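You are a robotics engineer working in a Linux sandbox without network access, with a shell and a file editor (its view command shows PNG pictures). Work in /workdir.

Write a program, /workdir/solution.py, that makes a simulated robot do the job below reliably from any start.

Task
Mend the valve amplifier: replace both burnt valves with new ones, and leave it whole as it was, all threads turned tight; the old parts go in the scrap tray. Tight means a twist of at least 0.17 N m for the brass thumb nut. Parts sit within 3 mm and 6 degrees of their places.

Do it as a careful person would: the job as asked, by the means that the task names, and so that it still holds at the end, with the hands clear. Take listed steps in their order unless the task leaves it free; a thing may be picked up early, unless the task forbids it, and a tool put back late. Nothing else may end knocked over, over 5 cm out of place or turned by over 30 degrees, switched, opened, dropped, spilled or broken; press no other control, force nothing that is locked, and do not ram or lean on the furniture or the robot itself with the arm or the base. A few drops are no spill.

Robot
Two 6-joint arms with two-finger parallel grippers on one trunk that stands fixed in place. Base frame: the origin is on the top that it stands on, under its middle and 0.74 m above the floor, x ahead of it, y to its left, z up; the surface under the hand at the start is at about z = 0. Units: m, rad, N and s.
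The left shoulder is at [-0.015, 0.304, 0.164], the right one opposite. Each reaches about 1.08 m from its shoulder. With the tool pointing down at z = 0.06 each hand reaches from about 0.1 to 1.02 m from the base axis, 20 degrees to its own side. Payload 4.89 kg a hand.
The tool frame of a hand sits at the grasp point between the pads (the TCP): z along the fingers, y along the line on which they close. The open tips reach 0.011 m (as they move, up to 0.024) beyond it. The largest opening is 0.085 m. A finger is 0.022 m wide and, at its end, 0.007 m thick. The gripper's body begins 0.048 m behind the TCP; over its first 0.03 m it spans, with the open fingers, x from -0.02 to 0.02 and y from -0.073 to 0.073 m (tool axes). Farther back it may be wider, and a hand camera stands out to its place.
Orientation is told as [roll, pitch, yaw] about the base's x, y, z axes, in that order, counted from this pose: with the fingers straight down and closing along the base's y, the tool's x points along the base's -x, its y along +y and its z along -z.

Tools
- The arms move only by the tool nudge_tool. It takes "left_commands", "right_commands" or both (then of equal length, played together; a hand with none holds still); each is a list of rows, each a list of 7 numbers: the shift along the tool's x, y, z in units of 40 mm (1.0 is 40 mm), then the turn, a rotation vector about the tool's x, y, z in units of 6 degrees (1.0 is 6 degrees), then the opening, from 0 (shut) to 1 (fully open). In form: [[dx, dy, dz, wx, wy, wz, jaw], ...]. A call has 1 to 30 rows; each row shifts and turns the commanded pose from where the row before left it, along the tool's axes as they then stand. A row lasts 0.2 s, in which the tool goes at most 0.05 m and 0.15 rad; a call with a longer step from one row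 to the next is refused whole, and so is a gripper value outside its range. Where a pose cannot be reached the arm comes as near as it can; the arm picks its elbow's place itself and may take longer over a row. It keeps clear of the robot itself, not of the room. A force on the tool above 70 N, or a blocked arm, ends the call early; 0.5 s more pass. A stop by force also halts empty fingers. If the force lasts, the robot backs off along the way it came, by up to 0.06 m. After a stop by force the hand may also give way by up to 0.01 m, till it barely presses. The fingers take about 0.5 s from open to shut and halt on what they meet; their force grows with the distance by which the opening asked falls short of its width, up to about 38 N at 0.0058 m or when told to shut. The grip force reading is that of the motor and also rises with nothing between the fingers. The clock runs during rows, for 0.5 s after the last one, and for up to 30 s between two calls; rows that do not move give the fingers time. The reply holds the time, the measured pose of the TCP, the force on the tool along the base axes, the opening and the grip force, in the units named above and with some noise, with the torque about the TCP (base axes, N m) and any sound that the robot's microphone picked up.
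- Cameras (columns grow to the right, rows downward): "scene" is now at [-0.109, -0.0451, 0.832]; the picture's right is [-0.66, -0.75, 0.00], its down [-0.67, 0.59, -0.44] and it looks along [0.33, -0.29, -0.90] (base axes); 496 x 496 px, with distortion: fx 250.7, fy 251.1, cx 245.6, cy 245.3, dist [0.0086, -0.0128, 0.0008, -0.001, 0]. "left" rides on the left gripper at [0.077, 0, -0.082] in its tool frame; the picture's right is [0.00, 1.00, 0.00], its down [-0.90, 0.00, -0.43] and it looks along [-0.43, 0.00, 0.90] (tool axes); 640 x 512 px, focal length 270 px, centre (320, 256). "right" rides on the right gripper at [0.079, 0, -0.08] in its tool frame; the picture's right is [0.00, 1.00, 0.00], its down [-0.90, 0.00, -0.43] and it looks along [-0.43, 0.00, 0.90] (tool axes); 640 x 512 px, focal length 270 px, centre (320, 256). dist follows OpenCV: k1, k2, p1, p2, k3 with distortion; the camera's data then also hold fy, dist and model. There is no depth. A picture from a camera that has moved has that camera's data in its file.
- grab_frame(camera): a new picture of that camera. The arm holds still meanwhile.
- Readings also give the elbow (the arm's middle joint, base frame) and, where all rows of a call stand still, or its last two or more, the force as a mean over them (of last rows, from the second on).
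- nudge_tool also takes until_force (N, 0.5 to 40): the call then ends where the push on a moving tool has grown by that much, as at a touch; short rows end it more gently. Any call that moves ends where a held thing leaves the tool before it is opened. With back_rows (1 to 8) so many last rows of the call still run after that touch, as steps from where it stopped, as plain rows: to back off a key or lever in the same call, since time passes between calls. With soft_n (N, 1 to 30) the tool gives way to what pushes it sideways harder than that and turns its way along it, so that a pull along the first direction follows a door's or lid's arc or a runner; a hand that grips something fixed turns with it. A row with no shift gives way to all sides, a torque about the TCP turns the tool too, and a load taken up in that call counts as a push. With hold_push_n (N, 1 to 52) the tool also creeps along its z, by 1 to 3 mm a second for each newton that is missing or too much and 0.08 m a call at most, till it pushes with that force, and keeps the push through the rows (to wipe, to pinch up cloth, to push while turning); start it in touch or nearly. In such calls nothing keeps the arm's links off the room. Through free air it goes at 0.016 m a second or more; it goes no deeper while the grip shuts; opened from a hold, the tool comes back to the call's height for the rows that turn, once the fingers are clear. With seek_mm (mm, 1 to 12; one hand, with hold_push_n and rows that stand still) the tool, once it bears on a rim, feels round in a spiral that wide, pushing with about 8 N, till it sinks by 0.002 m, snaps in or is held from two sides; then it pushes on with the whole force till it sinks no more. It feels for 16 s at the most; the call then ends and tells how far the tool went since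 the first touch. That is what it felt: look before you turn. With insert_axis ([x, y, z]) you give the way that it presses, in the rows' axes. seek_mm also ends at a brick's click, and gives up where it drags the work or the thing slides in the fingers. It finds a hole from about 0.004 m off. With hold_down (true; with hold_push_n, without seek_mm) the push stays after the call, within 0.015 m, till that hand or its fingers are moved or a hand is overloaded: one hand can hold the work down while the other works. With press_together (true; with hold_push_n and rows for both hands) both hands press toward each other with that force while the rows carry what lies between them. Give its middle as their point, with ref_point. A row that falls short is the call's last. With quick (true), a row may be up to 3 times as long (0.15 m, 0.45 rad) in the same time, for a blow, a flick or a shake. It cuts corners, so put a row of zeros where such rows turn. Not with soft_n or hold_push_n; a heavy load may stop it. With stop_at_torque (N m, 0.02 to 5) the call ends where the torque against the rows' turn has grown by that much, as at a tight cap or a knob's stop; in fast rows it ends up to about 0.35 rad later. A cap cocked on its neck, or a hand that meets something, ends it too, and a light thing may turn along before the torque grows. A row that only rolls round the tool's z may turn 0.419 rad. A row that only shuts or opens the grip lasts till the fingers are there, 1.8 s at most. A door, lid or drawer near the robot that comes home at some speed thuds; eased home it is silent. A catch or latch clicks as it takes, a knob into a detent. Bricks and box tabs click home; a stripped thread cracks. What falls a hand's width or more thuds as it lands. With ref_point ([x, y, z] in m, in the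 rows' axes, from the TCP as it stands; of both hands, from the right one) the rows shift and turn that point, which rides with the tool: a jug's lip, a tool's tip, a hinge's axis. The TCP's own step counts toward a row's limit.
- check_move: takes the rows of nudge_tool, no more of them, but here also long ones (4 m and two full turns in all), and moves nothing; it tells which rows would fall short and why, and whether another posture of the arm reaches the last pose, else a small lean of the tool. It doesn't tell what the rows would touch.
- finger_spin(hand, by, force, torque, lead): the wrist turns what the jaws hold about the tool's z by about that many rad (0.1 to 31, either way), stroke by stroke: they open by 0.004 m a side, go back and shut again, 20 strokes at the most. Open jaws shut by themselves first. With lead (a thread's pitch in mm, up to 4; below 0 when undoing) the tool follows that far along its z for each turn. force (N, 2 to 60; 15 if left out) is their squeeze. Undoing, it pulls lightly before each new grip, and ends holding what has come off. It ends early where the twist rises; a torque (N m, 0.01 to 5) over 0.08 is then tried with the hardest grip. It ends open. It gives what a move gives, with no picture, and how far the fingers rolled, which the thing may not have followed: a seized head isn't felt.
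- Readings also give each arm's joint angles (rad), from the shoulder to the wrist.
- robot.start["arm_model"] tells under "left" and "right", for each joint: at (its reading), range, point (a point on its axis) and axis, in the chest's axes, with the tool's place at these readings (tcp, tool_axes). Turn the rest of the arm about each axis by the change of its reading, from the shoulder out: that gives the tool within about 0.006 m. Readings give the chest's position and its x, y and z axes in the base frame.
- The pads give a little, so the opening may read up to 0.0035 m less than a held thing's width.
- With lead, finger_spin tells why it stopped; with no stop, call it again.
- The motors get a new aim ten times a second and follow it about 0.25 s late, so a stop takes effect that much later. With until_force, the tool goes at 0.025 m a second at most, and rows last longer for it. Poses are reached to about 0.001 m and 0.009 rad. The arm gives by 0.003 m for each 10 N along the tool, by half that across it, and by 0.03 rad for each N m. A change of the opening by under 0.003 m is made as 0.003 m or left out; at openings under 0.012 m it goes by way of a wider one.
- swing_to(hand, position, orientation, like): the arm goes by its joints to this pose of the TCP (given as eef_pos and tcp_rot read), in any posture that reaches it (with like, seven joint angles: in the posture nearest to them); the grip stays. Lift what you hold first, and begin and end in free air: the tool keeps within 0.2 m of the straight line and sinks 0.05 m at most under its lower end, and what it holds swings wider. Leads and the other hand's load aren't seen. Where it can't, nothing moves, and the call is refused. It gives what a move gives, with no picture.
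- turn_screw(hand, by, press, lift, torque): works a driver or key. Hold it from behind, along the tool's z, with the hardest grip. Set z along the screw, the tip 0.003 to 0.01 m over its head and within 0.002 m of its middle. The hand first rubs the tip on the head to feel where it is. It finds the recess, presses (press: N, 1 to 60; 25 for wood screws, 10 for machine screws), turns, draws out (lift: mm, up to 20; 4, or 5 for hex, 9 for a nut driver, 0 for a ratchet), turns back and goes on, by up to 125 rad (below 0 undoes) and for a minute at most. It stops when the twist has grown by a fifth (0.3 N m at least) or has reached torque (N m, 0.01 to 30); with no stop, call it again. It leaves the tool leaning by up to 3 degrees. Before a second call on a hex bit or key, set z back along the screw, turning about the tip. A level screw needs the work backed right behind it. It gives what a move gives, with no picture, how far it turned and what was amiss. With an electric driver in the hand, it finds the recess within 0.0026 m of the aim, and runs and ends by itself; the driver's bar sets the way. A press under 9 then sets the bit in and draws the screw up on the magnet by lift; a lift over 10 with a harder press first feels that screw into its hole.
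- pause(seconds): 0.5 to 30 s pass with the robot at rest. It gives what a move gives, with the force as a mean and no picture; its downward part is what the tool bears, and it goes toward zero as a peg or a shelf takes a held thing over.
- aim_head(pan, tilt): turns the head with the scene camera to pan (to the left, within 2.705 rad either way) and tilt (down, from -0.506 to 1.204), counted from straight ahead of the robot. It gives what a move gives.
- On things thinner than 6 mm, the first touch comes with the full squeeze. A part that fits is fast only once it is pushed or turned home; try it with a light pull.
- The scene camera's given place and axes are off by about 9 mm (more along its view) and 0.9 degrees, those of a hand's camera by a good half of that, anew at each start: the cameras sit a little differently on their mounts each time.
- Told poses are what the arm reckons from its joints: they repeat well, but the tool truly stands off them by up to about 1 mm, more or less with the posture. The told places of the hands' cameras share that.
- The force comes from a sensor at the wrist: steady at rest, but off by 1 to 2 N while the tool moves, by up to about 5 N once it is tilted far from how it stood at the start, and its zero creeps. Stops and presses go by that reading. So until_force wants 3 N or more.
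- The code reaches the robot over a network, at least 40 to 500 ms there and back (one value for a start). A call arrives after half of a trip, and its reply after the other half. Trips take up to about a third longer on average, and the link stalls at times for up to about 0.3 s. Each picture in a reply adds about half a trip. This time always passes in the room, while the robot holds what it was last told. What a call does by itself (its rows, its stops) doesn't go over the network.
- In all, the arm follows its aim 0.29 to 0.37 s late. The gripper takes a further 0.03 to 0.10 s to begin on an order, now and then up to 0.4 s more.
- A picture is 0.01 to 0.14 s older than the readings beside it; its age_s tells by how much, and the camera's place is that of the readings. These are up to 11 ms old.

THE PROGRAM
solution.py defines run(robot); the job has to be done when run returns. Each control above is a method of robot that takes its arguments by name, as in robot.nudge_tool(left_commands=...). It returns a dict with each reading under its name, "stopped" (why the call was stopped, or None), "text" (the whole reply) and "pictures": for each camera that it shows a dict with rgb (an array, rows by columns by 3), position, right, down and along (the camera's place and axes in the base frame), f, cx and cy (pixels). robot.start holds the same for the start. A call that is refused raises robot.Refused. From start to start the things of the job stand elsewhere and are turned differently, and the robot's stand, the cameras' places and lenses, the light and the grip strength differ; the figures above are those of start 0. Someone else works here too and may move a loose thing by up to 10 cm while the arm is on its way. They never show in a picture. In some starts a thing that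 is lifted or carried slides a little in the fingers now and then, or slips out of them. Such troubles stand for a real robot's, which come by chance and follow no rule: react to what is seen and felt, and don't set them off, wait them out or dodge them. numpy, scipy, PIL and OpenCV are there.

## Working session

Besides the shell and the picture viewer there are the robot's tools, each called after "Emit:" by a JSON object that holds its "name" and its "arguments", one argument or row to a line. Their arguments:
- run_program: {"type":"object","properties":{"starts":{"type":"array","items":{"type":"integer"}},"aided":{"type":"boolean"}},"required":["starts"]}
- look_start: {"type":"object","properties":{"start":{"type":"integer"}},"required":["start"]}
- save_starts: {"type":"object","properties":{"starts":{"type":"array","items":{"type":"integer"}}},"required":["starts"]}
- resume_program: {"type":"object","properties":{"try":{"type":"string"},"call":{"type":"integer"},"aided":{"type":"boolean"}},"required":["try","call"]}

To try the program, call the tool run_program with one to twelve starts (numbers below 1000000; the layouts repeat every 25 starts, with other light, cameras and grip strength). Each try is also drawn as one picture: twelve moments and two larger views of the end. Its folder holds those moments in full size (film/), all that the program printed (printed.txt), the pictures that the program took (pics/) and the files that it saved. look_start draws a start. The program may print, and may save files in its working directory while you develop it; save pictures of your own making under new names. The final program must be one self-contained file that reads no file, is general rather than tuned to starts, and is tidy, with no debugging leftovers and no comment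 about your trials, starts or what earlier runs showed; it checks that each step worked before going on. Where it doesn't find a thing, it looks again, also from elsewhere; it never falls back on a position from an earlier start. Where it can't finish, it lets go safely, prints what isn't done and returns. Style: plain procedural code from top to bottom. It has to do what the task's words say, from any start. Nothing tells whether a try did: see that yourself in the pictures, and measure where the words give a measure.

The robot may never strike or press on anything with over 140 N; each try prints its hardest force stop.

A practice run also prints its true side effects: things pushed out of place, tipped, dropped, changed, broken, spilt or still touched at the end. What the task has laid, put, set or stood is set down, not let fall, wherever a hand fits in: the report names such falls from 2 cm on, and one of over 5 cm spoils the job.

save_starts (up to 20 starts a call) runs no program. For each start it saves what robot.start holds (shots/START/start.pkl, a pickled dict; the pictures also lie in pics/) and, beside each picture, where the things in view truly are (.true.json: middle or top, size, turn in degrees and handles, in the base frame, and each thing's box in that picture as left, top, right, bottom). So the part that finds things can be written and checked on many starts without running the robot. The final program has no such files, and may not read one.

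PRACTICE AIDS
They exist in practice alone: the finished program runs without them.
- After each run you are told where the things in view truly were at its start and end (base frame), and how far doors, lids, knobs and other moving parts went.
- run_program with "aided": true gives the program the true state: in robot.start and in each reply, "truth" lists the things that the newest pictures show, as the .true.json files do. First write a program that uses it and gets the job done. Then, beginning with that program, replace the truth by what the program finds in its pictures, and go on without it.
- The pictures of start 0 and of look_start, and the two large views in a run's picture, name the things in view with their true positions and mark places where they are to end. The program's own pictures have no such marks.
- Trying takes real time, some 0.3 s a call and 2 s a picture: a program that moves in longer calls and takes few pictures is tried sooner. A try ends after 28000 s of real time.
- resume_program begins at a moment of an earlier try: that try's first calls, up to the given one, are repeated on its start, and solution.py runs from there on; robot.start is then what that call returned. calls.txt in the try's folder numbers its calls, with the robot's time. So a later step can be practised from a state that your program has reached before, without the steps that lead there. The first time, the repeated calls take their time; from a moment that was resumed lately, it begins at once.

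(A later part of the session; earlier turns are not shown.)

```bash
cd /workdir && cat src/e_things.py src/f_find.py
```

```text
# ---------------------------------------------------------------- the things of the job
#
# A kind of thing has boxes that contain it, a colour pattern to find it by (with the step and the
# least likeness of that search), its edges for an eye, and the width and height at which the jaws
# take it. "freedom" is how far it may be from where it is expected, along and about its own axes;
# "play" is the same for it in the fingers, in the tool's axes. Its frame lies under its middle, with
# x along its length; a valve's frame lies at the tips of its pins, with z along the valve.

WOOD, RED, BLACK, GREY = (182, 135, 70), (105, 65, 55), (62, 57, 50), (140, 130, 115)
BRASS, YELLOW, BLUE, GREEN = (215, 160, 45), (150, 120, 50), (85, 100, 135), (75, 125, 65)
BROWN, WHITE, SOOT, ORANGE = (85, 48, 20), (170, 155, 135), (42, 36, 32), (182, 108, 58)
RUST, MOSS = (115, 60, 35), (52, 78, 48)
DARKER, LIGHTER, GOLDEN, EITHER = (-0.8, -1, -0.4), (1, 1, 1), (1, 0.7, 0), (0, 0, 0)
GREYER, WHITER = (-1, -0.7, 0.8), (-0.2, 0.2, 1)
STUDS, SOCKETS = (-0.078, 0.078), (-0.044, 0.0, 0.044)
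DECK, TRAY_FLOOR = 0.055, 0.004
LEVELS = (0, TRAY_FLOOR, 0.022, DECK, 0.095, 0.105, 0.142, 0.159)       # the tops that a part can lie on
FLATS = np.radians(15)      # a valve's glass has twelve flats, turned by this against the square of its pins
UPRIGHT = {"rest": np.eye(4), "freedom": (0.005, 0.005, 0, 0, 0, 0.05), "play": (0.003, 0.0005, 0.003, 0, 0.015, 0),
           "period": np.pi, "least": 0.45, "share": 0.5}

AMPLIFIER_EDGES = np.vstack(
    [rectangle(x - 0.0145, x + 0.0145, 0.065, 0.1124, 0.1065, LIGHTER, 0.004) for x in (-0.065, 0.065)]
    + [rectangle(-0.0855, 0.0855, -0.046, -0.0302, 0.055, (0.5, 1, -0.2), 0.007),
       rectangle(-0.1196, 0.1196, -0.0496, 0.1196, 0.054, DARKER, 0.012),
       circle(0, 0.091, 0.0945, 0.0117, (-0.6, 0.2, 1), 12)])
CLOSED_EDGES = np.vstack([AMPLIFIER_EDGES, rectangle(-0.095, 0.095, -0.027, 0.027, 0.159, DARKER, 0.01)]
                         + [circle(x, 0, 0.172, 0.0121, GOLDEN, 20) for x in STUDS])
AMPLIFIER = {
    **UPRIGHT,
    "boxes": [box(-0.119, 0.119, -0.049, 0.119, 0, 0.053), box(0.07, 0.1, -0.065, -0.049, 0.01, 0.042),
              box(-0.1, -0.03, 0.066, 0.112, 0.05, 0.105), box(0.03, 0.1, 0.066, 0.112, 0.05, 0.105),
              box(-0.011, 0.011, 0.08, 0.102, 0.05, 0.094), box(-0.059, 0.059, -0.015, 0.015, 0.05, 0.069)]
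    + [box(x - 0.005, x + 0.005, -0.005, 0.005, 0.05, 0.171) for x in STUDS],
    "patterns": [patch((-0.111, 0.111), (-0.035, 0.0, 0.04, 0.08, 0.11), 0.055, RED)
    + patch((-0.08, -0.04, 0.0, 0.04, 0.08), 0.052, 0.055, RED)
    + patch((-0.07, -0.035, 0.0, 0.035, 0.07), -0.038, 0.055, YELLOW)
    + patch((-0.065, 0.065), (0.074, 0.089, 0.104), 0.106, GREY)
    + patch((-0.09, -0.04, 0.04, 0.09), (0.078, 0.1), 0.104, BLACK)
    + patch((-0.004, 0.004), (0.087, 0.095), 0.095, BLUE)
    + patch((-0.132, 0.132), (-0.03, 0.03, 0.09), 0.054, WOOD)
    + patch((-0.09, -0.02, 0.05), (-0.062, 0.14), 0.054, WOOD)],
    "edges": lambda eye: AMPLIFIER_EDGES, "step": 0.012, "period": 2 * np.pi, "least": 0.3, "width": 0.07}
CLOSED_PATTERN = (AMPLIFIER["patterns"][0] + patch((-0.055, -0.02, 0.02, 0.055), (-0.016, 0.016), 0.159, BLACK)
                  + patch((-0.084, -0.072, 0.072, 0.084), (-0.005, 0.005), 0.172, BRASS))

CAGE = {
    **UPRIGHT,
    "boxes": [box(-0.095, 0.095, -0.027, 0.027, 0, 0.104), box(-0.025, 0.025, -0.006, 0.006, 0.104, 0.124)],
    "patterns": [patch((-0.088, -0.06, -0.03, 0.03, 0.06, 0.088), (-0.02, 0.02), 0.104, BLACK)
    + patch((-0.085, -0.03, 0.03, 0.085), (-0.036, 0.036), 0.104, WOOD)
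    + patch((-0.104, 0.104), (-0.015, 0.015), 0.104, WOOD)],
    "edges": lambda eye: rectangle(-0.095, 0.095, -0.027, 0.027, 0.104, (-1, -0.4, -0.2), 0.004),
    "step": 0.008, "width": 0.012, "grip": 0.131}

TIPPED_CAGE = {             # the cage lying on its side, with its handle toward y
    **UPRIGHT,
    "boxes": [box(-0.095, 0.095, -0.052, 0.052, 0, 0.054), box(-0.025, 0.025, 0.052, 0.072, 0.021, 0.033)],
    "patterns": [patch((-0.088, -0.045, 0, 0.045, 0.088), (-0.045, 0, 0.045), 0.054, BLACK)
    + patch((-0.015, 0.015), 0.062, 0.033, BLACK) + patch((-0.11, 0.11), (-0.035, 0, 0.035), 0.04, WOOD)
    + patch((-0.08, -0.045, 0.045, 0.08), (-0.068, 0.066), 0.04, WOOD)],
    "edges": lambda eye: np.vstack([rectangle(-0.095, 0.095, -0.052, 0.052, 0.054, EITHER, 0.008),
                                    rectangle(-0.025, 0.025, 0.048, 0.072, 0.033, EITHER, 0.003)]),
    "step": 0.014, "period": 2 * np.pi, "share": 0.62, "width": 0.05}
CAGE_WHEN_TIPPED = frame((0, -0.052, 0.027), (-np.pi / 2, 0, 0))

BAR = {
    **UPRIGHT,
    "boxes": [box(-0.088, 0.088, -0.01, 0.01, 0, 0.012)],
    "patterns": [patch((-0.085, -0.068, -0.035, 0.0, 0.035, 0.068, 0.085), (-0.006, 0.006), 0.012, ORANGE)
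    + patch((-0.08, -0.04, 0.0, 0.04, 0.08), (-0.018, 0.018), 0.006, WOOD)
    + patch((-0.096, 0.096), (-0.005, 0.005), 0.006, WOOD)],
    "edges": lambda eye: np.vstack([rectangle(-0.088, 0.088, -0.01, 0.01, 0.012, EITHER, 0.004)]
                                   + [circle(x, 0, 0.012, 0.004, (-1, -0.4, 0), 16) for x in STUDS]),
    "step": 0.006, "width": 0.02, "grip": 0.026}


def nut_pattern(top, hole, around):
    return ring(0, 0, 0.013, 0.009, top, 12) + ring(0, 0, 0.013, 0.001, hole, 4) + ring(0, 0, 0.008, 0.019, around, 12)


NUT = {
    **UPRIGHT,
    "boxes": [box(-0.012, 0.012, -0.012, 0.012, 0, 0.013)],
    "patterns": [nut_pattern(BRASS, BROWN, WOOD), nut_pattern((55, 35, 5), (20, 6, 0), (110, 75, 35))],
    "edges": lambda eye: np.vstack([circle(0, 0, 0.013, 0.0121, EITHER, 28), circle(0, 0, 0.013, 0.003, DARKER, 16)]),
    "freedom": (0.005, 0.005, 0, 0, 0, 0), "play": (0.003, 0.0003, 0.002, 0, 0, 0),
    "step": 0.003, "period": 0, "share": 0.65, "width": 0.025, "grip": 0.027}

TRAY = {
    **UPRIGHT,
    "boxes": [box(-0.055, 0.055, -0.075, 0.075, 0, 0.004)]
    + [box(x - 0.002, x + 0.002, -0.075, 0.075, 0, 0.032) for x in (-0.053, 0.053)]
    + [box(-0.055, 0.055, y - 0.002, y + 0.002, 0, 0.032) for y in (-0.073, 0.073)],
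    "patterns": [patch((-0.048, 0.048), np.linspace(-0.068, 0.068, 5), 0.03, GREEN)
    + patch((-0.025, 0.025), (-0.068, -0.03, 0.03, 0.068), 0.03, GREEN)
    + patch((-0.064, 0.064), (-0.06, -0.02, 0.02, 0.06), 0.026, WOOD)
    + patch((-0.035, 0.0, 0.035), (-0.084, 0.084), 0.026, WOOD)],
    "edges": lambda eye: rectangle(-0.0548, 0.0548, -0.0748, 0.0748, 0.032, (-1, 0.3, 0), 0.007),
    "step": 0.01, "least": 0.55, "share": 0.55}

HOLDER = {
    **UPRIGHT,
    "boxes": [box(-0.03, 0.03, -0.07, 0.07, 0, 0.022)],
    "patterns": [[row for y in (-0.035, 0.035) for row in patch((-0.005, 0.005), (y - 0.005, y + 0.005), 0.022, BROWN)
                  + patch((-0.017, 0.017), (y - 0.012, y, y + 0.012), 0.022, WOOD)
                  + patch(0, (y - 0.017, y + 0.017), 0.022, WOOD)]],
    "edges": lambda eye: np.vstack([rectangle(-0.03, 0.03, -0.07, 0.07, 0.022, EITHER, 0.01)]
                                   + [circle(0, y, 0.022, 0.011, DARKER, 24) for y in (-0.035, 0.035)]),
    "step": 0.006, "least": 0.6, "share": 0.8}

LEAFLET_PATTERN = [row for x, count, z, colour in
                   ((0, 9, 0.008, BROWN), (0, 5, 0.085, BROWN), (-0.008, 9, 0, WOOD), (0.012, 5, 0.115, WHITE))
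                   for row in patch(x, np.linspace(-0.195, 0.195, count), z, colour)]


def valve_edges(eye, burnt=False):
    """The outline of a valve's base, anode and dome. Seen from the top, the glass mirrors and hides what is in it."""
    out = np.hypot(*eye[:2])
    slant = np.arctan2(out, eye[2] - 0.0685)
    base, anode, top = (EITHER, DARKER, WHITER) if burnt else (GREYER, GREYER, GREYER)
    rim = circle(0, 0, 0.0145, 0.0161, base, 48)
    near = rim[:, 0] > 0.016 ** 2 / out
    edges = [rim[near] if eye[2] > 0.014 else rim[~near] * [1, 1, 1, -1, -1, -1, 1, 1, 1]]
    mirroring = burnt or slant < 0.85
    radius = 0.0141 if mirroring else 0.0125
    dome = circle(0, 0, 0.0015, radius, top if burnt else EITHER, 40)
    dome = dome if mirroring else circle(0, 0, 0.001, radius, top, 32)
    dome = edges_at(frame((0, 0, 0.0685), (0, slant, 0)), dome)
    edges.append(dome[dome[:, 2] > 0.068])
    if out > 0.04 and mirroring:
        bands = np.vstack([circle(0, 0, 0.031, 0.016, anode if burnt else EITHER, 40),
                           circle(0, 0, 0.062, 0.0142, LIGHTER if burnt else EITHER, 48)])
        edges.append(bands[bands[:, 0] > 0.008])
    for radius, low, high, count, contrast in [(0.0159, 0.014, 0.031, 9, base), (0.0102, 0.039, 0.06, 9, anode),
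                                               (radius, 0.062, 0.069, 4, top)]:
        if out > 0.04 and (slant > 0.85 or radius > 0.015):
            x, y = radius ** 2 / out, radius * np.sqrt(1 - (radius / out) ** 2)
            edges += [edge((x, y, low), (x, y, high), count, contrast),
                      edge((x, -y, high), (x, -y, low), count, contrast)]
    return edges_at(flat(0, 0, 0, np.arctan2(eye[1], eye[0])), np.vstack(edges))


VALVE = {
    "boxes": [box(-0.007, 0.007, -0.007, 0.007, 0, 0.014), box(-0.0145, 0.0145, -0.0145, 0.0145, 0.014, 0.081)],
    "patterns": [patch((-0.024, -0.019, -0.014), (-0.012, -0.004, 0.004, 0.012), 0.017, SOOT)
    + patch((-0.002, 0.006, 0.014), (-0.005, 0.005), 0.016, BLACK) + patch((0.026, 0.032), (-0.007, 0.007), 0.016, SOOT)
    + patch((-0.024, -0.015), (-0.021, 0.021), 0.016, WOOD)
    + patch((-0.004, 0.005, 0.014, 0.032), (-0.016, 0.016), 0.016, WOOD)
    + patch((-0.038, 0.046), (-0.01, 0.01), 0.016, WOOD)],
    "rest": frame((-0.041, 0, 0.0174), (0, np.radians(92.6), 0)),
    "freedom": (0, 0.005, 0.005, 0.1, 0, 0), "play": (0.002, 0.0005, 0.003, 0.02, 0.03, 0.02),
    "edges": valve_edges, "step": 0.007, "period": 2 * np.pi, "least": 0.5, "share": 0.5, "width": 0.0285, "grip": 0.07}

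BURNT_PATTERN = (patch((-0.023, -0.015), (-0.009, 0, 0.009), 0.017, RUST)
                 + patch((0.027, 0.033), (-0.006, 0, 0.006), 0.016, WHITE)
                 + patch((-0.002, 0.006, 0.014), (-0.006, 0.006), 0.016, SOOT))
BURNT_VALVE = {
    **VALVE, "edges": lambda eye: valve_edges(eye, True),
    "patterns": [BURNT_PATTERN + patch((-0.019, 0.005, 0.03), (-0.021, 0.021), 0.016, around)
                 for around in (WOOD, GREEN, RED)]}

END_FOR_END = inverse(VALVE["rest"]) @ flat(0.01, 0, 0, np.pi) @ VALVE["rest"]

PINS = np.array(list(product((-0.006, 0.006), (-0.006, 0.006), [0.0016])))
PIN_EDGES = np.vstack([circle(0, 0, 0.014, 0.0153, DARKER, 48)] + [circle(*pin, 0.0017, LIGHTER, 12) for pin in PINS])

SEATS = {"cage": flat(0, 0, DECK), "bar": flat(0, 0, 0.142),
         **{f"nut {i}": flat(x, 0, 0.159) for i, x in enumerate(STUDS)},
         **{f"valve {i}": flat(x, 0, 0.058) for i, x in enumerate(SOCKETS)}}
NUTS, SPARES, LONG_PARTS = ("nut 0", "nut 1"), ("spare 0", "spare 1"), ("bar", "cage")
THREAD_TURNS = 6.3          # turns of a nut, 1 mm each, from where its thread takes to its seat
MEETING = flat(0.33, -0.03, 0.36, -1.0) @ frame(turn=(0, np.pi / 2, 0))     # the left hand, holding a valve upright
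STANDS = ((0.3, -0.3), (0.38, -0.32), (0.25, -0.24), (0.38, -0.24))         # the right hand, while the left arm swings
IN_LEFT_HAND = frame((0.019, 0, 0.011), (0, -np.pi / 2, 0))
KINDS = {"amplifier": AMPLIFIER, "cage": CAGE, "bar": BAR, "nut": NUT, "tray": TRAY, "holder": HOLDER,
         "valve": BURNT_VALVE, "spare": VALVE, "tipped": TIPPED_CAGE}


def kind_of(name):
    return KINDS[name.split()[0]]


def is_valve(name):
    return name.startswith(("valve", "spare"))


def is_alike(name, other):
    return name.split()[0] == other.split()[0] or is_valve(name) and is_valve(other)


def put(name, place):
    """Note where a thing is; what is mounted on the amplifier goes with it."""
    THINGS[name] = (place, kind_of(name)["boxes"])
    if name == "amplifier":
        for part, seat in MOUNTED.items():
            put(part, place @ seat)


def put_leaflet(front):
    """The leaflets stand in a row behind the work, each a board leaning back on a block."""
    THINGS["leaflet block"] = (flat(front, 0), [box(0, 0.5, -2, 2, 0, 0.105), box(-0.006, 0.5, -2, 2, 0.08, 0.118)])
    THINGS["leaflet"] = (frame((front, 0, 0.1), (0, 0.6, 0)), [box(-0.014, 0.3, -2, 2, 0, 0.34)])


def place_of(name):
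    return THINGS[name][0]


def model_of(name):
    """What a thing's fit needs: its edges, the boxes that hide them, its own and other things', and a pivot."""
    kind, parts = kind_of(name), MOUNTED if name == "amplifier" else {}
    boxes = kind["boxes"] + [bounds + seat[:3, 3] for part, seat in parts.items() for bounds in kind_of(part)["boxes"]]
    others = [thing for other, thing in THINGS.items() if other != name and other not in parts]
    if STATE["held"] and STATE["held"]["name"] != name:
        others.append((measured() @ STATE["held"]["grip"], kind_of(STATE["held"]["name"])["boxes"]))
    return {"edges": kind["edges"], "boxes": [] if is_valve(name) else boxes, "others": others,
            "pivot": frame((0, 0, 0.045 if is_valve(name) else 0))}


def hold(name, grip):
    """Note that a thing is in the right hand, at this frame in the tool's frame."""
    THINGS.pop(name, None)
    MOUNTED.pop(name, None)
    balls = balls_of(kind_of(name)["boxes"])
    STATE["held"] = {"name": name, "grip": grip, "balls": np.c_[apply(grip, balls[:, :3]), balls[:, 3]]}


def holding():
    """The name of what the right hand holds, or None."""
    return STATE["held"] and STATE["held"]["name"]


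def is_seated(name):
    return name in MOUNTED and np.array_equal(MOUNTED[name], SEATS.get(name))


def is_crosswise():
    """Whether the held valve lies across the fingers, rather than along them."""
    return abs(STATE["held"]["grip"][2, 2]) < 0.95


def middle_of(name):
    return apply(place_of(name), (0, 0, 0.04 if is_valve(name) else 0.01))


def is_in_tray(valve):
    """Whether a valve at this frame has its middle in the tray."""
    return bool(np.all(np.abs(apply(inverse(place_of("tray")) @ valve, 0.04 * UP)[:2]) < (0.05, 0.07)))


# ---------------------------------------------------------------- finding the things

def look():
    play([STATE["tool"]] * 2)
    return view_of(STATE["robot"].grab_frame(camera="right")["pictures"]["right"], True)


def shows(tool, point, others):
    """Whether the camera would see a point from this tool frame."""
    joints, camera = joints_for(tool), tool @ CAMERA_MOUNT
    x, y, depth = apply(inverse(camera), point)
    if joints is None or abs(x) > 0.8 * depth or not -0.7 * depth < y < 0.15 * depth:
        return False
    _, centres, radii, link = arm_balls(joints)
    sight = np.linspace(camera[:3, 3], point, 20)
    blocked = np.linalg.norm(sight[:, None] - centres[0, link < 5], axis=2) < radii[link < 5] + 0.01
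    return not blocked.any() and not any(behind(sight[0], sight[-1:], *thing)[0] for thing in others)


def views_of(point, height, others=()):
    """Look at a point from one side after another, from about this height above it."""
< truncated lines 273-287 >
...und = around @ inverse(kind["rest"])
    x, y, z = ground[:3, 3]
    yaws = yaw_of(ground) + np.arange(-kind["period"] / 2, kind["period"] / 2 + 1e-3, 0.17)
    view, area = without(view, model_of(name)["others"], z), (x - spread, x + spread, y - spread, y + spread)
    colours = {WOOD: MOSS} if abs(z - TRAY_FLOOR) < 0.0015 else {}
    patterns = [[(a, b, c + z, *colours.get(tuple(rgb), rgb)) for a, b, c, *rgb in pattern]
                for pattern in kind["patterns"]]
    found = [match for pattern in patterns for match in search(view, pattern, area, kind["step"], yaws, wanted)]
    return [(score, shifted(place, UP * z) @ kind["rest"])
            for score, place in sorted(found, key=lambda match: -match[0]) if score > kind["least"] - leeway]


def measure(name, view, *places, freedom=None):
    """Fit a thing's edges near the best of these frames, favouring the first; if they fit, note its place."""
    kind, model = kind_of(name), model_of(name)
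    freedom = np.array(freedom or kind["freedom"])
    scans = [(*scan([view], model, place, 1.8 * freedom), place) for place in places]
    fits = [(score, *fit([view], model, place, freedom, change))
            for score, change, place in sorted(scans, key=lambda item: -item[0])[:3]]
    _, place, share = max(fits, key=lambda item: item[0] + item[2] + 0.12 * (apart(item[1], places[0])[1] < 1))
    if share > kind["share"]:
        put(name, place)
    return share > kind["share"]


def locate(name, view, spread=0.02):
    """Find a thing in a picture, at or near its last place."""
    places = [place for _, place in matches(name, view, place_of(name), spread)]
    if is_valve(name):
        places += [place @ END_FOR_END for place in places]
    return measure(name, view, place_of(name), *places)


def is_unmoved(name, view):
    """Whether a valve's edges are still where they were. From close by, its glass offers many a wrong fit too."""
    place, share = fit([view], model_of(name), place_of(name), kind_of(name)["freedom"])
    if share > 0.45:
        put(name, place)
    return share > 0.45


def views_around_thing(name):
    """Pictures of the place of a thing and of more and more around it, each with how far around."""
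    point = middle_of(name)
    for height, spread in ((0.2, 0.13), (0.3, 0.16), (0.4, 0.3)):
        yield from ((view, spread) for view in views_of(point, height))


def find(name):
    """Look for a thing that may have been moved."""
    if not any(locate(name, view, spread) for view, spread in views_around_thing(name)):
        raise Trouble(f"the {name} is not to be found")


def gap_between(name, place, things):
    """How far a thing at this frame would be from the bench or the nearest of these things (below 0 inside)."""
    balls = balls_of(kind_of(name)["boxes"])
    centres = apply(place, balls[:, :3])
    return np.min(np.array([centres[:, 2], *(box_distance(centres, *thing) for thing in things)]) - balls[:, 3])


def places_over_seat(name):
    """How a thing may rest that has fallen over its seat: caught on the studs, or on its pins, upright or leaning."""
    seats = [place_of("amplifier") @ seat for part, seat in SEATS.items() if is_alike(part, name)]
    seats = [seat for seat in seats if np.linalg.norm(seat[:2, 3] - middle_of(name)[:2]) < 0.04]
    if not is_valve(name):
        return [shifted(seat, UP * z) for seat in seats for z in (0, 0.006, 0.012, 0.02, 0.029)]
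    return [seat @ flat(0, 0, z + 0.006 * np.sin(tilt), yaw) @ frame(turn=(0, tilt, 0))
            for seat, z, tilt in product(seats, (0, 0.0125), np.arange(0, 1.6, 0.2))
            for yaw in np.linspace(0, 2 * np.pi, int(24 * np.sin(tilt)) + 2)[1:]]


def places_lying_about(name, views, spread):
    """Where these pictures show something like a thing, lying on the bench or on another thing."""
    kind = kind_of(name)
    places = [place for level, view in product(LEVELS, views)
              for _, place in matches(name, view, flat(*middle_of(name)[:2], level) @ kind["rest"], spread, 2, 0.15)
              if -0.012 < gap_between(name, place, model_of(name)["others"]) < 0.008]
    return places + [place @ END_FOR_END for place in places if is_valve(name)]


def best_place(name, views, places):
    """The frame near one of these in which a thing fits all the pictures best, level if that will do, and the share."""
    kind, model, guesses = kind_of(name), model_of(name), []
    for place in places:
        sliding = {**model, "pivot": inverse(place) @ flat(*place[:3, 3])}
        score, change = scan(views, sliding, place, (0.014, 0.014, 0, 0, 0, 0))
        guesses.append((score, moved(place, sliding, change)))
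    alike = [thing for other, thing in THINGS.items() if other != name and is_alike(other, name)]
    guesses = (place for _, place in sorted(guesses, key=lambda guess: -guess[0])
               if gap_between(name, place, alike) > -0.008)
    freedom = (0.003, 0.003, 0.003, 0.1, 0.1, kind["freedom"][5])
    fits = [fit(views, model, place, freedom, reaches=(6, 4, 4, 3, 3, 2, 2)) for place in islice(guesses, 30)]
    fits = [(place, share) for place, share in fits if gap_between(name, place, alike) > -0.008]
    place, share = max(fits, key=lambda item: item[1], default=(np.eye(4), 0))
    ground = place @ inverse(kind["rest"])
    even = min((flat(*ground[:2, 3], level, yaw_of(ground)) @ kind["rest"] for level in LEVELS),
               key=lambda even: abs(even[2, 3] - place[2, 3]) + 2.5 * abs(gap_between(name, even, model["others"])))
    even, even_share = fit(views, model, even, kind["freedom"])
    return (even, max(share, even_share)) if even_share > share - 0.2 else (place, share)


def note_scrapped(views):
    """Note where the valves lie that are in the tray already, so that they are not taken for another one."""
    for name in STATE["scrapped"]:
        put(name, place_of("tray"))
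        put(name, best_place(name, views, filter(is_in_tray, places_lying_about(name, views, 0.065)))[0])


def find_fallen_in(views, name, spread):
    """Whether these pictures show a fallen thing; its place is then noted. On the amplifier, it counts as mounted."""
    note_scrapped(views)
    place, share = best_place(name, views, places_over_seat(name) + places_lying_about(name, views, spread))
    found = share > kind_of(name)["share"] + 0.19
    if name == "tipped cage":       # from one side alone, the floor at a corner of the bench looks like it
        found &= sum(len(visible_edges(view, model_of(name), place)) > 48 for view in views) > 1
    if not (found and is_in_tray(place)):
        for other in STATE["scrapped"]:
            del THINGS[other]
    if found:
        put(name, place)
        if middle_of(name)[2] > 0.05 and box_distance(middle_of(name), *THINGS["amplifier"]) < 0.07:
            MOUNTED[name] = inverse(place_of("amplifier")) @ place
    return found


def find_fallen(name):
    """Look for a thing that has slipped out, from three sides at a time. The cage may have tumbled over."""
    MOUNTED.pop(name, None)
    views = []
    for view, spread in views_around_thing(name):
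        locate("amplifier", view)
        locate("tray", view, 0.11)
        views.append(view)
        if len(views) == 3:
            last = THINGS.pop(name)
            for guise in ("cage", "tipped cage") if name.endswith("cage") else (name,):
                THINGS[guise] = last
                if find_fallen_in(views, guise, spread + 0.2 * (guise == "tipped cage")):
                    return
                del THINGS[guise]
            THINGS[name], views = last, []
    raise Trouble(f"the {name} has fallen and is not to be found")


def approach(name, go):
    """Go toward a thing by calling go, and look at it; where it is not there any more, find it and go again.

    Returns what go returned, and the picture.
    """
    seen_elsewhere, spread = False, 0.08 if name in LONG_PARTS else 0.02
    for _ in range(6):
        before = place_of(name)
        result = go()
        view = look()
        in_place = is_valve(name) and is_unmoved(name, view) or locate(name, view, spread) or seen_elsewhere
        if not in_place:
            find(name)
        distance, angle = apart(before, place_of(name))
        same = distance < 0.007 and (angle < 0.1 or kind_of(name) is NUT)
        if in_place and same:
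            return result, view
        seen_elsewhere = same
    raise Trouble(f"the {name} does not stay where it is seen")


def fit_held(view, grip, spans):
    """The held thing's frame in the tool's, within spans of this one, and the share of its edges that fit."""
    name = holding()
    model, place = {**model_of(name), "pivot": inverse(grip) @ frame((0, 0, 0.012))}, view["tool"] @ grip
    place, share = fit([view], model, place, kind_of(name)["play"], scan([view], model, place, spans)[1])
    return inverse(view["tool"]) @ place, share


def measure_held(view):
    """See how the thing in the hand really sits."""
    spans = (0.007, 0, 0.009, 0, 3.3 * kind_of(holding())["play"][4], 0)
    grip, share = fit_held(view, STATE["held"]["grip"], spans)
    if share > 0.5:
        hold(holding(), grip)


def measure_long_part(view):
    """See where the jaws have caught a long part, which may have been moved lengthwise as they came."""
    grip, end = STATE["held"]["grip"], kind_of(holding())["boxes"][-1][1, 0]
    fits = {along: fit_held(view, grip @ flat(along, 0), (0.007, 0, 0.004, 0, 0, 0))
            for along in np.arange(-7, 8) * 0.012 if abs(along) < end}
    along = max(fits, key=lambda along: fits[along][1] + 0.08 * (along == 0))
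    if along:
        hold(holding(), fits[along][0])
        STATE["handy"] = False


def measure_pins(place, view):
    """The frame of a valve whose pins face the camera, with x and y along their square; None if they are not seen."""
    busy = cv2.GaussianBlur(cv2.morphologyEx(view["rgb"][..., 1], cv2.MORPH_GRADIENT, np.ones((5, 5))), (0, 0), 2)
    shifts = np.linspace(-0.005, 0.005, 15)
    places = [place @ flat(x, y, 0, roll) for x, y, roll in product(shifts, shifts, np.radians(np.arange(-45, 45, 4)))]
    scores = sample(busy, project(view, np.array([apply(place, PINS) for place in places]))).prod(1)
    model = {"edges": lambda eye: PIN_EDGES, "boxes": [], "others": [], "pivot": np.eye(4)}
    freedom = (0.001, 0.001, 0.003, 0.05, 0.05, 0.05)
    place, share = fit([view], model, places[scores.argmax()], freedom, reaches=(5, 4, 3, 3, 2, 2))
    return place if share > 0.6 else None


def views_around():
    """Pictures from the start, then from higher up and from the head, without swinging the shoulder."""
    robot = STATE["robot"]
    yield STATE["first view"]
    heading = reading("joint angles")[0]
    for out, yaw in ((0.3, 0), (0.3, -1.3), (0.3, 1.3), (0.42, 0), (0.2, 0)):
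        x, y, _ = apply(flat(*FOOT, 0, heading), (out, 0.134, 0))
        if travel(from_above(x, y, 0.46, yaw)):
            yield look()
    for pan in (-0.4, -1.0):
        STATE["reply"] = robot.aim_head(pan=pan, tilt=1.05)
        yield view_of(robot.grab_frame(camera="scene")["pictures"]["scene"], False)


def without_amplifier(view):
    return without(view, [THINGS[name] for name in ("amplifier", *MOUNTED)])


def calibrate(place):
    """Measure the closed amplifier from all sides, and with it how the camera sits on the hand."""
    MOUNTED.update(SEATS)
    put("amplifier", place)
    model = {**model_of("amplifier"), "edges": lambda eye: CLOSED_EDGES, "others": []}
    facing = yaw_of(place) + np.pi / 2
    high = [(0.05, 0.44, yaw, 0) for yaw in (0, 1.4, -1.4)]
    low = [(0.025, z, facing + turn, ahead) for turn, z, ahead in
           ((0, 0.25, 0.05), (1.57, 0.28, 0.05), (-1.57, 0.28, 0.05), (2.6, 0.25, 0), (-2.6, 0.25, 0))]
    views, STATE["fix"] = [], np.eye(4)
    for stations, least in ((high, 0.45), (low, 0.65)):
        for back, z, yaw, ahead in stations:
            x, y, _ = apply(place, (0, back, 0))
            tool = from_above(x + ahead * np.cos(yaw), y + ahead * np.sin(yaw), z, yaw)
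            if any(travel(swung(tool, by)) for by in (0, 0.15, 0.3)):
                views.append(look())
        place, share = fit(views, model, place, (0.02, 0.02, 0, 0, 0, 0.1),
                           reaches=(14, 12, 10, 8, 6, 4, 3, 2, 2), calibrate=True)
        put("amplifier", place)
        if share < least:
            return False
    STATE["bench views"] = [without_amplifier(view) for view in views[:3]]
    return True


def find_amplifier():
    for _ in range(3):
        best = (0, None)
        for view in views_around():
            found = search(view, CLOSED_PATTERN, (0.1, 0.44, -0.9, 0.1), 0.012, np.radians(np.arange(-180, 180, 10)))
            best = max([best, *found], key=lambda match: match[0])
            if best[0] > 0.72:
                break
        if best[1] is not None and calibrate(best[1]):
            return
        STATE["first view"] = look()
    raise Trouble("the amplifier is not to be found")


def survey(side):
    """Look over the bench beside the amplifier (left 1, right -1), and note what lies and stands there."""
    y = place_of("amplifier")[1, 3]
    views = list(islice(views_of(np.array([0.28, y + side * 0.24, 0]), 0.42), 2))
    STATE["bench views"] += [without_amplifier(view) for view in views]
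    views = STATE["bench views"][:3] + views
    far_side = (0.4, 0.6, y - 0.2, y + 0.2)
    fronts = [match for view in views for match in search(view, LEAFLET_PATTERN, far_side, 0.006, [0.0])]
    score, front = max(fronts, key=lambda match: match[0], default=(0, None))
    if score > 0.7:
        put_leaflet(front[0, 3] - 0.002)
    for name in ("tray", "holder"):
        around = flat(0.28, y + side * 0.24)
        found = [(*match, view) for view in views if name not in THINGS
                 for match in matches(name, view, around, 0.22, 1)]
        for _, place, view in sorted(found, key=lambda match: -match[0]):
            if measure(name, view, place):
                break
    map_bench(STATE["bench views"])
    return views


def find_spares(views):
    """Look closely at whatever may be a new valve in these pictures, till both are known."""
    around = flat(0.28, place_of("amplifier")[1, 3] - 0.17) @ VALVE["rest"]
    found = [match for view in views for match in matches("spare", view, around, 0.24, 4)]
    tried = [place_of(name) for name in SPARES if name in THINGS]
    for _, place in sorted(found, key=lambda match: -match[0]):
        missing = [name for name in SPARES if name not in THINGS]
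        middle = apply(place, (0, 0, 0.045))
        if not missing or any(np.linalg.norm(apply(other, (0, 0, 0.045)) - middle) < 0.025 for other in tried):
            continue
        tried.append(place)
        put(missing[0], place)
        close_ups = islice(views_of(middle, 0.13, model_of(missing[0])["others"]), 2)
        if not any(locate(missing[0], view, 0.03) for view in close_ups):
            del THINGS[missing[0]]
    map_bench(STATE["bench views"])
```

```bash
cd /workdir && cat src/a_head.py src/b_arm.py src/c_move.py; cat tmp/png.py; nproc
```

```text
"""Mend the valve amplifier: open it, swap the two burnt valves for new ones and close it again.

The right arm does the job; the left one only holds a new valve while the right one changes its
grip. Places are 4 x 4 frames in the base frame. Things are found by colour, then measured by fitting
their edges in the hand camera's pictures. Every move through the air is checked against a model of
the arm and the bench.
"""
from itertools import islice, product

import cv2
import numpy as np
from scipy.spatial.transform import Rotation

UP = np.array([0.0, 0.0, 1.0])
STATE = {}          # the robot, its last reply, the commanded pose, the camera's correction
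THINGS = {}         # name -> (frame, boxes): what the arm has to keep clear of
MOUNTED = {}        # name -> frame on the amplifier, for the parts that sit on it


class Trouble(Exception):
    """A step did not work out."""


# ---------------------------------------------------------------- frames

def frame(position=(0, 0, 0), turn=(0, 0, 0)):
    """A frame from a position and a rotation vector or matrix."""
    result = np.eye(4)
    turn = np.asarray(turn, float)
    result[:3, :3] = turn if turn.ndim == 2 else cv2.Rodrigues(turn)[0]
    result[:3, 3] = position
    return result


def flat(x, y, z=0.0, yaw=0.0):
    return frame((x, y, z), (0, 0, yaw))


def shifted(place, by):
    return frame(by) @ place


def backed(tool, by):
    return tool @ frame((0, 0, -by))


def rolled(place, by):
    return place @ frame(turn=(0, 0, by))


def inverse(place):
    return frame(-place[:3, :3].T @ place[:3, 3], place[:3, :3].T)


def apply(place, points):
    return np.asarray(points, float) @ place[:3, :3].T + place[:3, 3]


def turn_of(place):
    return Rotation.from_matrix(place[:3, :3]).as_rotvec()


def yaw_of(place):
    return np.arctan2(place[1, 0], place[0, 0])


def apart(a, b):
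    """Distance and angle between two frames."""
    cosine = (np.sum(a[:3, :3] * b[:3, :3]) - 1) / 2
    return np.linalg.norm(a[:3, 3] - b[:3, 3]), np.arccos(np.clip(cosine, -1, 1))


def between(a, b, share):
    turn = frame(turn=turn_of(inverse(a) @ b) * share)
    return frame(a[:3, 3] + (b[:3, 3] - a[:3, 3]) * share, (a @ turn)[:3, :3])


def wrapped(angle, period=2 * np.pi):
    return (angle + period / 2) % period - period / 2


def box(x0, x1, y0, y1, z0, z1):
    return np.array([[x0, y0, z0], [x1, y1, z1]], float)


def corners(bounds):
    return np.array([[x, y, z] for x in bounds[:, 0] for y in bounds[:, 1] for z in bounds[:, 2]])


DOWN = frame(turn=(0, np.pi, 0))        # fingers straight down, closing along y


def from_above(x, y, z, yaw=0.0, lean=0.0):
    """A tool frame whose camera looks toward yaw; with lean > 0 the fingers point that way too."""
    return flat(x, y, z, yaw) @ DOWN @ frame(turn=(0, -lean, 0))


# ---------------------------------------------------------------- the arm's geometry

JOINT_LOW = np.array([-2.9, -1.6, 0.15, -1.1, 0.3, -2.98])
JOINT_HIGH = np.array([2.9, 1.9, 2.8, 4.7, 2.84, 2.98])
FOOT = np.array([0.06, -0.42])          # the right arm's first axis
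SHOULDER_SWEEP = 0.224                  # how far its shoulder swings out, at the height of the cage
OWN_MARGIN = 0.01                       # how far the robot keeps its fingers from its arm
SPIN_RADIUS = 0.195                     # this near to the first axis, the shoulder is in the way of rolling fingers
HOVER = 0.065                           # how far from a thing the hand stops to look at it
MARGINS = (0.015, 0.015, 0.011, 0.008, 0.006, 0.006, 0.006)     # the room kept on the way, for each attempt at a step
CLUTTER_HEIGHT = 0.035                  # how high odds and ends on the bench are taken to be
FAR_LIMIT = 0.435                       # how far ahead the bench is taken to be free, till the leaflets are seen
ARM_GIVE = 0.008                        # how far the hand lags when it drags the amplifier
CAMERA_MOUNT = rolled(frame((0.077, 0, -0.0814), (0, -np.radians(25.5), 0)), np.pi / 2)
TRUNK = (np.eye(4), [box(-0.13, 0.055, -0.05, 0.05, 0, 0.19), box(-0.02, 0.14, 0.34, 0.5, 0, 0.24)])
NECK = (frame((0, 0, 0.164), (0, -0.246, 0)),
        [box(-0.022, 0.022, -0.022, 0.022, 0, 0.7), box(-0.08, 0.1, -0.09, 0.09, 0.58, 0.8)])
HAND_BOXES = [box(-0.043, 0.043, -0.043, 0.043, -0.17, -0.072), box(0.03, 0.105, -0.035, 0.035, -0.137, -0.073),
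              box(-0.02, 0.02, -0.066, 0.066, -0.08, -0.025), box(-0.012, 0.012, -0.034, 0.034, -0.025, 0.023)]


def skeleton(joints, side=1):
    """The tool frames, and the points and axes of the links, for rows of joint angles."""
    q = np.atleast_2d(joints)[:, :, None]
    heading, zero = side * q[:, 0], 0 * q[:, 0]
    ahead = np.hstack([np.cos(heading), np.sin(heading), zero])
    aside = side * np.hstack([-np.sin(heading), np.cos(heading), zero])
    bend = q[:, 1] + q[:, 2]
    pitch = bend - q[:, 3]
    base = zero + [FOOT[0], side * FOOT[1], 0.164]
    elbow = base + 0.425 * (np.sin(q[:, 1]) * ahead + np.cos(q[:, 1]) * UP)
    wrist = elbow + 0.392 * (np.sin(bend) * ahead + np.cos(bend) * UP)
    onward = np.cos(pitch) * ahead - np.sin(pitch) * UP
    centre = wrist + 0.134 * aside + 0.1 * onward
    z = aside * np.cos(q[:, 4]) - (np.sin(pitch) * ahead + np.cos(pitch) * UP) * np.sin(q[:, 4])
    x = -onward * np.cos(q[:, 5]) - side * np.cross(z, onward) * np.sin(q[:, 5])
    tools = np.tile(np.eye(4), (len(q), 1, 1))
    tools[:, :3] = np.stack([x, np.cross(z, x), z, centre + 0.242 * z], axis=2)
    return tools, base, elbow, wrist, centre, aside, onward


def joints_for(tool):
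    """The right arm's joint angles for a tool frame, or None where it is out of reach."""
    x, z = tool[:3, 0], tool[:3, 2]
    centre = tool[:3, 3] - 0.242 * z - [*FOOT, 0.164]
    radius = np.hypot(centre[0], centre[1])
    if radius < 0.15:
        return None
    heading = np.arctan2(centre[1], centre[0]) - np.arcsin(0.134 / radius)
    ahead = np.array([np.cos(heading), np.sin(heading), 0])
    pitch = np.arctan2(-z @ ahead, -z[2])
    onward = np.cos(pitch) * ahead - np.sin(pitch) * UP
    out, high = (centre - 0.1 * onward) @ ahead, centre[2] - 0.1 * onward[2]
    cosine = (out ** 2 + high ** 2 - 0.425 ** 2 - 0.392 ** 2) / (2 * 0.425 * 0.392)
    if abs(cosine) > 1:
        return None
    elbow = np.arccos(cosine)
    shoulder = np.arctan2(out, high) - np.arctan2(0.392 * np.sin(elbow), 0.425 + 0.392 * cosine)
    swing = np.arccos(np.clip(z[1] * ahead[0] - z[0] * ahead[1], -1, 1))
    roll = np.arctan2(-np.cross(z, onward) @ x, -onward @ x)
    joints = np.array([heading, shoulder, elbow, shoulder + elbow - pitch, swing, roll])
    return joints if np.all(joints > JOINT_LOW) and np.all(joints < JOINT_HIGH) else None


def swung(tool, by):
    """Where a turn of the right arm's first joint takes a tool frame."""
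    return flat(*FOOT, 0, by) @ flat(*-FOOT) @ tool


def tip_reach(gap):
    """How far the finger tips stand beyond the TCP."""
    return np.sqrt(0.0572 ** 2 - (gap / 2 - 0.005) ** 2) - 0.0335


def finger_parts(gap):
    """One finger as straight pieces: (y, z) at both ends, half width along x, half thickness."""
    y, tip = gap / 2, tip_reach(gap)
    knuckle = (y + 0.0255, tip - 0.051)
    crank = (0.055 + gap / 12, -0.063 - gap * 0.28)
    return [((y + 0.004, tip - 0.004), (y + 0.004, tip - 0.036), 0.011, 0.004),
            ((y + 0.007, tip - 0.026), (y + 0.012, tip - 0.045), 0.013, 0.007),
            ((y + 0.012, tip - 0.042), knuckle, 0.014, 0.007),
            (knuckle, crank, 0.014, 0.008),
            ((y + 0.008, tip - 0.046), (0.013, -0.077), 0.02, 0.007)]


def hand_balls(gap):
    """The gripper and its camera as balls (x, y, z, radius) in the tool frame."""
    balls = [(0, 0, z, 0.043) for z in (-0.135, -0.115, -0.095)]
    balls += [(0, y, -0.07, 0.023) for y in (-0.02, 0, 0.02)]
    balls += [(x, y, z, 0.022) for x, z in ((0.05, -0.115), (0.083, -0.095)) for y in (-0.012, 0.012)]
    for start, end, width, radius in finger_parts(gap):
        for y, z in np.linspace(start, end, 5):
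            balls += [(x, side * y, z, radius) for x in (radius - width, 0, width - radius) for side in (-1, 1)]
    return np.array(balls)


def balls_of(boxes):
    """Fill boxes with balls."""
    balls = []
    for low, high in boxes:
        radius = min(np.min(high - low) / 2, 0.014)
        axes = [np.linspace(a + radius, b - radius, int(np.ceil((b - a - 2 * radius) / 0.016)) + 1)
                for a, b in zip(low, high)]
        balls += [(x, y, z, radius) for x in axes[0] for y in axes[1] for z in axes[2]]
    return np.array(balls)


def arm_balls(joints):
    """The tool frames, and the links as balls: centres, radii and the number of their link."""
    tools, base, elbow, wrist, centre, aside, onward = skeleton(joints)
    z = tools[:, :3, 2]
    ahead = np.cross(aside, UP)
    links = [(base - 0.13 * UP, base + 0.02 * UP, 0.066, 4),
             (base + 0.05 * aside, base + 0.145 * aside, 0.075, 5),
             (base + 0.138 * aside, elbow + 0.138 * aside, 0.062, 14),
             (elbow + 0.02 * aside, elbow + 0.155 * aside, 0.07, 4),
             (elbow + 0.007 * aside, wrist + 0.007 * aside, 0.047, 13),
             (wrist - 0.025 * aside, wrist + 0.134 * aside, 0.05, 6),
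             (centre - 0.125 * onward, centre, 0.05, 5),
             (centre - 0.025 * z, centre + 0.085 * z, 0.047, 5)]
    rim = base + 0.186 * aside
    links += [(rim + 0.046 * spoke, rim - 0.046 * spoke, 0.03, 2)
              for spoke in (ahead, UP, 0.707 * (ahead + UP), 0.707 * (ahead - UP))]
    links += [(base + 0.138 * aside, base + 0.138 * aside, 0.086, 1)]
    centres = np.concatenate([np.linspace(a, b, count, axis=1) for a, b, _, count in links], axis=1)
    counts = [link[3] for link in links]
    numbers = [*range(8), 1, 1, 1, 1, 1]
    return tools, centres, np.repeat([link[2] for link in links], counts), np.repeat(numbers, counts)


def box_distance(points, place, boxes):
    """Distance from each point to the nearest of a thing's boxes (below 0 inside)."""
    local = apply(inverse(place), points)
    nearest = np.inf
    for low, high in boxes:
        out = np.maximum(low - local, local - high)
        nearest = np.minimum(nearest, np.linalg.norm(np.maximum(out, 0), axis=-1) + np.minimum(out.max(-1), 0))
    return nearest


def room_distance(points, skip=()):
    """Distance from each point to the known things and to the odds and ends on the bench."""
    nearest = np.hypot(bench_distance("clutter", points), np.maximum(points[..., 2] - CLUTTER_HEIGHT, 0))
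    for name, (place, boxes) in THINGS.items():
        if name not in skip:
            nearest = np.minimum(nearest, box_distance(points, place, boxes))
    return nearest


def clearance(joints, gap, load=None, skip=(), low=False):
    """The least room that arm, hand and load have, for each row of joint angles.

    The hand and its load may touch the things named in skip; with low, also the bench. On the way
    (not low) the shoulder's room counts threefold: it follows the first joint alone and cannot stray.
    """
    tools, arm, radii, link = arm_balls(joints)
    hand = hand_balls(gap) if load is None else np.vstack([hand_balls(gap), load])
    held = hand[:, :3] @ tools[:, :3, :3].transpose(0, 2, 1) + tools[:, None, :3, 3]
    room = [(room_distance(arm[:, link == 1]) - radii[link == 1]) * (1 if low else 3),
            np.minimum(room_distance(arm[:, link > 1]), arm[:, link > 1, 2] - 0.01) - radii[link > 1],
            room_distance(held, skip) - hand[:, 3]]
    bulky = slice(0, 10) if low else slice(None)
    room.append(held[:, bulky, 2] - hand[bulky, 3])
    every = np.r_[0:10, 10:len(hand):5]
    padded = hand[every, 3] + OWN_MARGIN * (every >= 10)
    for mine, my_radii, others in ((held[:, every], padded, (link < 3) | (link == 4)),
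                                   (arm[:, link > 4], radii[link > 4], link < 3)):
        spans = np.linalg.norm(mine[:, :, None] - arm[:, None, others], axis=3) - radii[others]
        room.append(spans.min(2) - my_radii)
    return np.min([part.min(1) for part in room], axis=0)


def joint_steps(a, b, step=0.035):
    weights = np.array([1, 1, 1, 0.5, 0.5, 0.3])
    return np.linspace(a, b, int(np.max(np.abs(b - a) * weights) / step) + 2)


def find_path(start, goal, gap, load=None):
    """Joint waypoints from start to goal that keep clear of everything, or None."""
    ends = clearance(np.array([start, goal]), gap, load)

    def free(a, b):
        steps = joint_steps(a, b)
        wanted = np.full(len(steps), STATE["margin"])
        for end, room in zip((start, goal), ends):
            wanted = np.minimum(wanted, room - 0.002 + 0.02 * np.abs(steps - end).max(1))
        return all(np.all(clearance(steps[part], gap, load) >= wanted[part])
                   for part in (slice(None, None, 6), slice(None)))

    def raised(joints, height):
        tool = skeleton(joints)[0][0]
        return joints_for(shifted(tool, UP * max(height - tool[2, 3], 0)))

    if free(start, goal):
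        return [start, goal]
    for height in (0.14, 0.2, 0.26, 0.32, 0.38, 0.44):
        path = [start, raised(start, height), raised(goal, height), goal]
        if all(q is not None for q in path) and all(free(a, b) for a, b in zip(path, path[1:])):
            return path
    random = np.random.default_rng(0)
    trees = [[[start]], [[goal]]]
    for count in range(240):
        grown, other = trees[count % 2], trees[1 - count % 2]
        near = (start, goal)[random.integers(2)]
        level = random.uniform() < 0.7 and max(abs(q[4] - np.pi / 2) for q in (start, goal)) < 0.05
        via = near + random.normal(size=6) * [0.4, 0.35, 0.4, 0.4, 0.3, 0.9]
        if level:
            via[3:5] = via[1] + via[2] - (near[1] + near[2] - near[3]), near[4]
        via = np.clip(via, JOINT_LOW, JOINT_HIGH)
        if skeleton(via)[0][0, 2, 2] > -0.45 or clearance(via, gap, load)[0] < STATE["margin"]:
            continue
        stems = [min(tree, key=lambda path: np.abs(path[-1] - via).sum()) for tree in (grown, other)]
        if free(stems[0][-1], via):
            grown.append(stems[0] + [via])
            if free(via, stems[1][-1]):
                path = grown[-1] + stems[1][::-1]
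                return path[::-1] if count % 2 else path
    return None


# ---------------------------------------------------------------- moving

def measured(hand="right"):
    reply = STATE["reply"]
    turn = Rotation.from_euler("xyz", reply[hand + "_tcp_rot"]).as_matrix()
    return frame(reply[hand + "_eef_pos"], turn) @ DOWN


def reading(name):
    return np.array(STATE["reply"]["right_" + name])


def rows_through(start, poses, gap):
    rows = []
    for pose in poses:
        step = inverse(start) @ pose
        rows.append([*(step[:3, 3] / 0.04), *(turn_of(step) / np.radians(6)), gap / 0.085])
        start = pose
    return np.array(rows).tolist()


def play(poses, gap=None, **options):
    """Take the right hand through these frames; returns why it stopped early, or None."""
    if gap is not None:
        STATE["gap"] = gap
    for first in range(0, len(poses), 30):
        part = poses[first:first + 30]
        reply = STATE["robot"].nudge_tool(right_commands=rows_through(STATE["tool"], part, STATE["gap"]), **options)
        STATE["reply"] = reply
        stopped = reply["stopped"] or ("out of reach" if "out of reach" in reply["text"] else None)
        if stopped or "hold_push_n" in options:
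            STATE["tool"] = measured()
            return stopped
        pressed = np.linalg.norm(reading("contact_force")) > 7
        STATE["tool"] = between(part[-1], measured(), 0 if pressed else 0.5)
    return None


def line_to(goal, step=0.03, start=None):
    start = STATE["tool"] if start is None else start
    distance, angle = apart(start, goal)
    count = int(max(distance / step, angle / 0.12)) + 1
    return [between(start, goal, (i + 1) / count) for i in range(count)]


def slide(goal, step=0.03, gap=None, **options):
    """Move in a straight line."""
    return play(line_to(goal, step), gap, **options)


def rise(height, step=0.03, **options):
    return slide(shifted(STATE["tool"], UP * height), step, **options)


def settle(goal):
    """Bring the tool to a frame close by, as exactly as it goes."""
    for _ in range(5):
        stopped = slide(goal, 0.005, until_force=6)
        STATE["tool"] = measured()
        distance, angle = apart(STATE["tool"], goal)
        if stopped or distance < 0.0007 and angle < 0.007:
            return


def reach_in(goal):
    """Move the open fingers along their length to a frame; False where something is in their way."""
    slide(backed(goal, apart(STATE["tool"], goal)[0] - 0.005))
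    slide(goal, 0.005, until_force=6)
    return apart(measured(), goal)[0] < 0.005


def set_jaws(gap):
    play([STATE["tool"]], gap)
    return float(reading("finger_gap"))


def frames_along(path, side=1):
    """Tool frames along joint waypoints, spaced to fit into rows."""
    fine = skeleton(np.vstack([joint_steps(a, b, 0.005) for a, b in zip(path, path[1:])]), side)[0]
    poses = [fine[0]]
    for pose in fine[1:-1]:
        distance, angle = apart(poses[-1], pose)
        if distance > 0.03 or angle > 0.11:
            poses.append(pose)
    return poses[1:] + [fine[-1]]


def load_balls():
    return None if STATE["held"] is None else STATE["held"]["balls"]


def robot_agrees(poses, gap):
    """Whether the robot itself finds these frames in reach."""
    rows = rows_through(STATE["tool"], poses[::-(len(poses) // 30 + 1)][::-1], gap)
    return "fall short" not in STATE["robot"].check_move(right_commands=rows)["text"]


def travel(goal, gap=None):
    """Go to a tool frame through free air. False, with nothing moved, where there is no way."""
    joints = joints_for(goal)
    gap = STATE["gap"] if gap is None else gap
    width = max(gap, float(reading("finger_gap")))
    if joints is None or clearance(joints, width, load_balls())[0] < 0.002:
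        return False
    start = joints_for(STATE["tool"])
    start = np.delete(reading("joint angles"), 2) if start is None else start
    path = find_path(start, joints, width, load_balls())
    if path is None or not robot_agrees(frames_along(path), gap):
        return False
    stopped = play(frames_along(path), gap)
    if stopped or apart(measured(), goal)[0] > 0.012:
        raise Trouble(f"a move through the air fell short ({stopped})")
    return True


def take_working_posture(hand):
    """An arm that leans backward over its foot stands up, turns round and leans forward."""
    heading = STATE["reply"][hand + "_joint angles"][0]
    if abs(heading) > 2:
        turning = [(angle, 0.9) for angle in np.linspace(heading, np.clip(heading, -1.55, 0.1), 3)]
        for angle, elbow in turning + [(turning[-1][0], 1.7)]:
            joints = [angle, -0.45, elbow, elbow - 0.45, np.pi / 2, angle]
            position = skeleton(joints, 1 if hand == "right" else -1)[0][0, :3, 3]
            STATE["reply"] = STATE["robot"].swing_to(hand=hand, position=position.tolist(), orientation=[0, 0, 0],
                                                     like=np.insert(joints, 2, 0).tolist())
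        STATE["tool"] = measured()


def room_at(tool, gap, skip=(), load=None):
    """The least room that the hand has in coming to a frame along its fingers and leaving it upward."""
    poses = (tool, backed(tool, HOVER / 2), backed(tool, HOVER), shifted(tool, UP * HOVER))
    joints = [joints_for(pose) for pose in poses]
    if any(q is None for q in joints) or np.ptp(joints, axis=0).max() > 1.2:
        return -1.0
    return clearance(np.array(joints), gap, load, skip, low=True).min()


def play_left(poses, gap):
    """Take the left hand through these frames, and note the room that its arm then takes."""
    for first in range(0, len(poses), 30):
        rows = rows_through(measured("left"), poses[first:first + 30], gap)
        STATE["reply"] = STATE["robot"].nudge_tool(left_commands=rows)
        if STATE["reply"]["stopped"]:
            break
    _, centres, radii, link = arm_balls(np.delete(STATE["reply"]["left_joint angles"], 2))
    low, high = [centres[0] * [1, -1, 1] + side * radii[:, None] for side in (-1, 1)]
    THINGS["left arm"] = (np.eye(4), [np.array([low[link == i].min(0), high[link == i].max(0)]) for i in range(1, 8)])
    THINGS["left hand"] = (measured("left"), HAND_BOXES)
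    if STATE["reply"]["stopped"] or apart(measured("left"), poses[-1])[0] > 0.01:
        raise Trouble(f"the left arm fell short ({STATE['reply']['stopped']})")


def slide_left(goal, gap):
    play_left(line_to(goal, 0.02, measured("left")), gap)


def swing_left(joints, gap):
    play_left(frames_along([np.delete(STATE["reply"]["left_joint angles"], 2), np.array(joints)], -1), gap)
exec(open('/workdir/tmp/base.py').read())
import json
from PIL import Image
def mount_of(run):
    """camera in tool frame from the start picture (tool level there)"""
    return CAMERA_MOUNT
def P(run,n,gap=0.085,mount=None):
    f=f'/workdir/runs/{run}/pics/{n:03d}_right'; d=json.load(open(f+'.json')); d['rgb']=np.array(Image.open(f+'.png').convert('RGB'))
    cam=frame(d['position'],Rotation.from_matrix(np.column_stack([d['right'],d['down'],d['along']])).as_matrix())
    tool=cam@inverse(CAMERA_MOUNT if mount is None else mount); q=joints_for(tool)
    if q is None: q=np.array([0,0,1.5,1.5,1.57,0])
    STATE['reply']={'right_eef_pos':tool[:3,3],'right_tcp_rot':Rotation.from_matrix((tool@DOWN)[:3,:3]).as_euler('xyz'),'right_joint angles':np.insert(q,2,0),'right_finger_gap':gap}
    v=view_of(d,True); v['read']=STATE['reply']; v['name']=f; return v
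def ids(run): return sorted(int(os.path.basename(f)[:3]) for f in glob.glob(f'/workdir/runs/{run}/pics/*_right.png'))[1:]
def cal(run,ns,amp):
    THINGS.clear(); MOUNTED.clear(); MOUNTED.update(SEATS); STATE['fix']=np.eye(4); STATE['held']=None; STATE['scrapped']={}; put('amplifier',amp)
    vs=[P(run,n) for n in ns]; model={**model_of('amplifier'),'edges':lambda e:CLOSED_EDGES,'others':[]}
    p,s=fit(vs,model,amp,(.003,.003,0,0,0,.02),reaches=(12,10,8,6,4,3,2,2),calibrate=True); put('amplifier',p); return s,p[:2,3]
2
```

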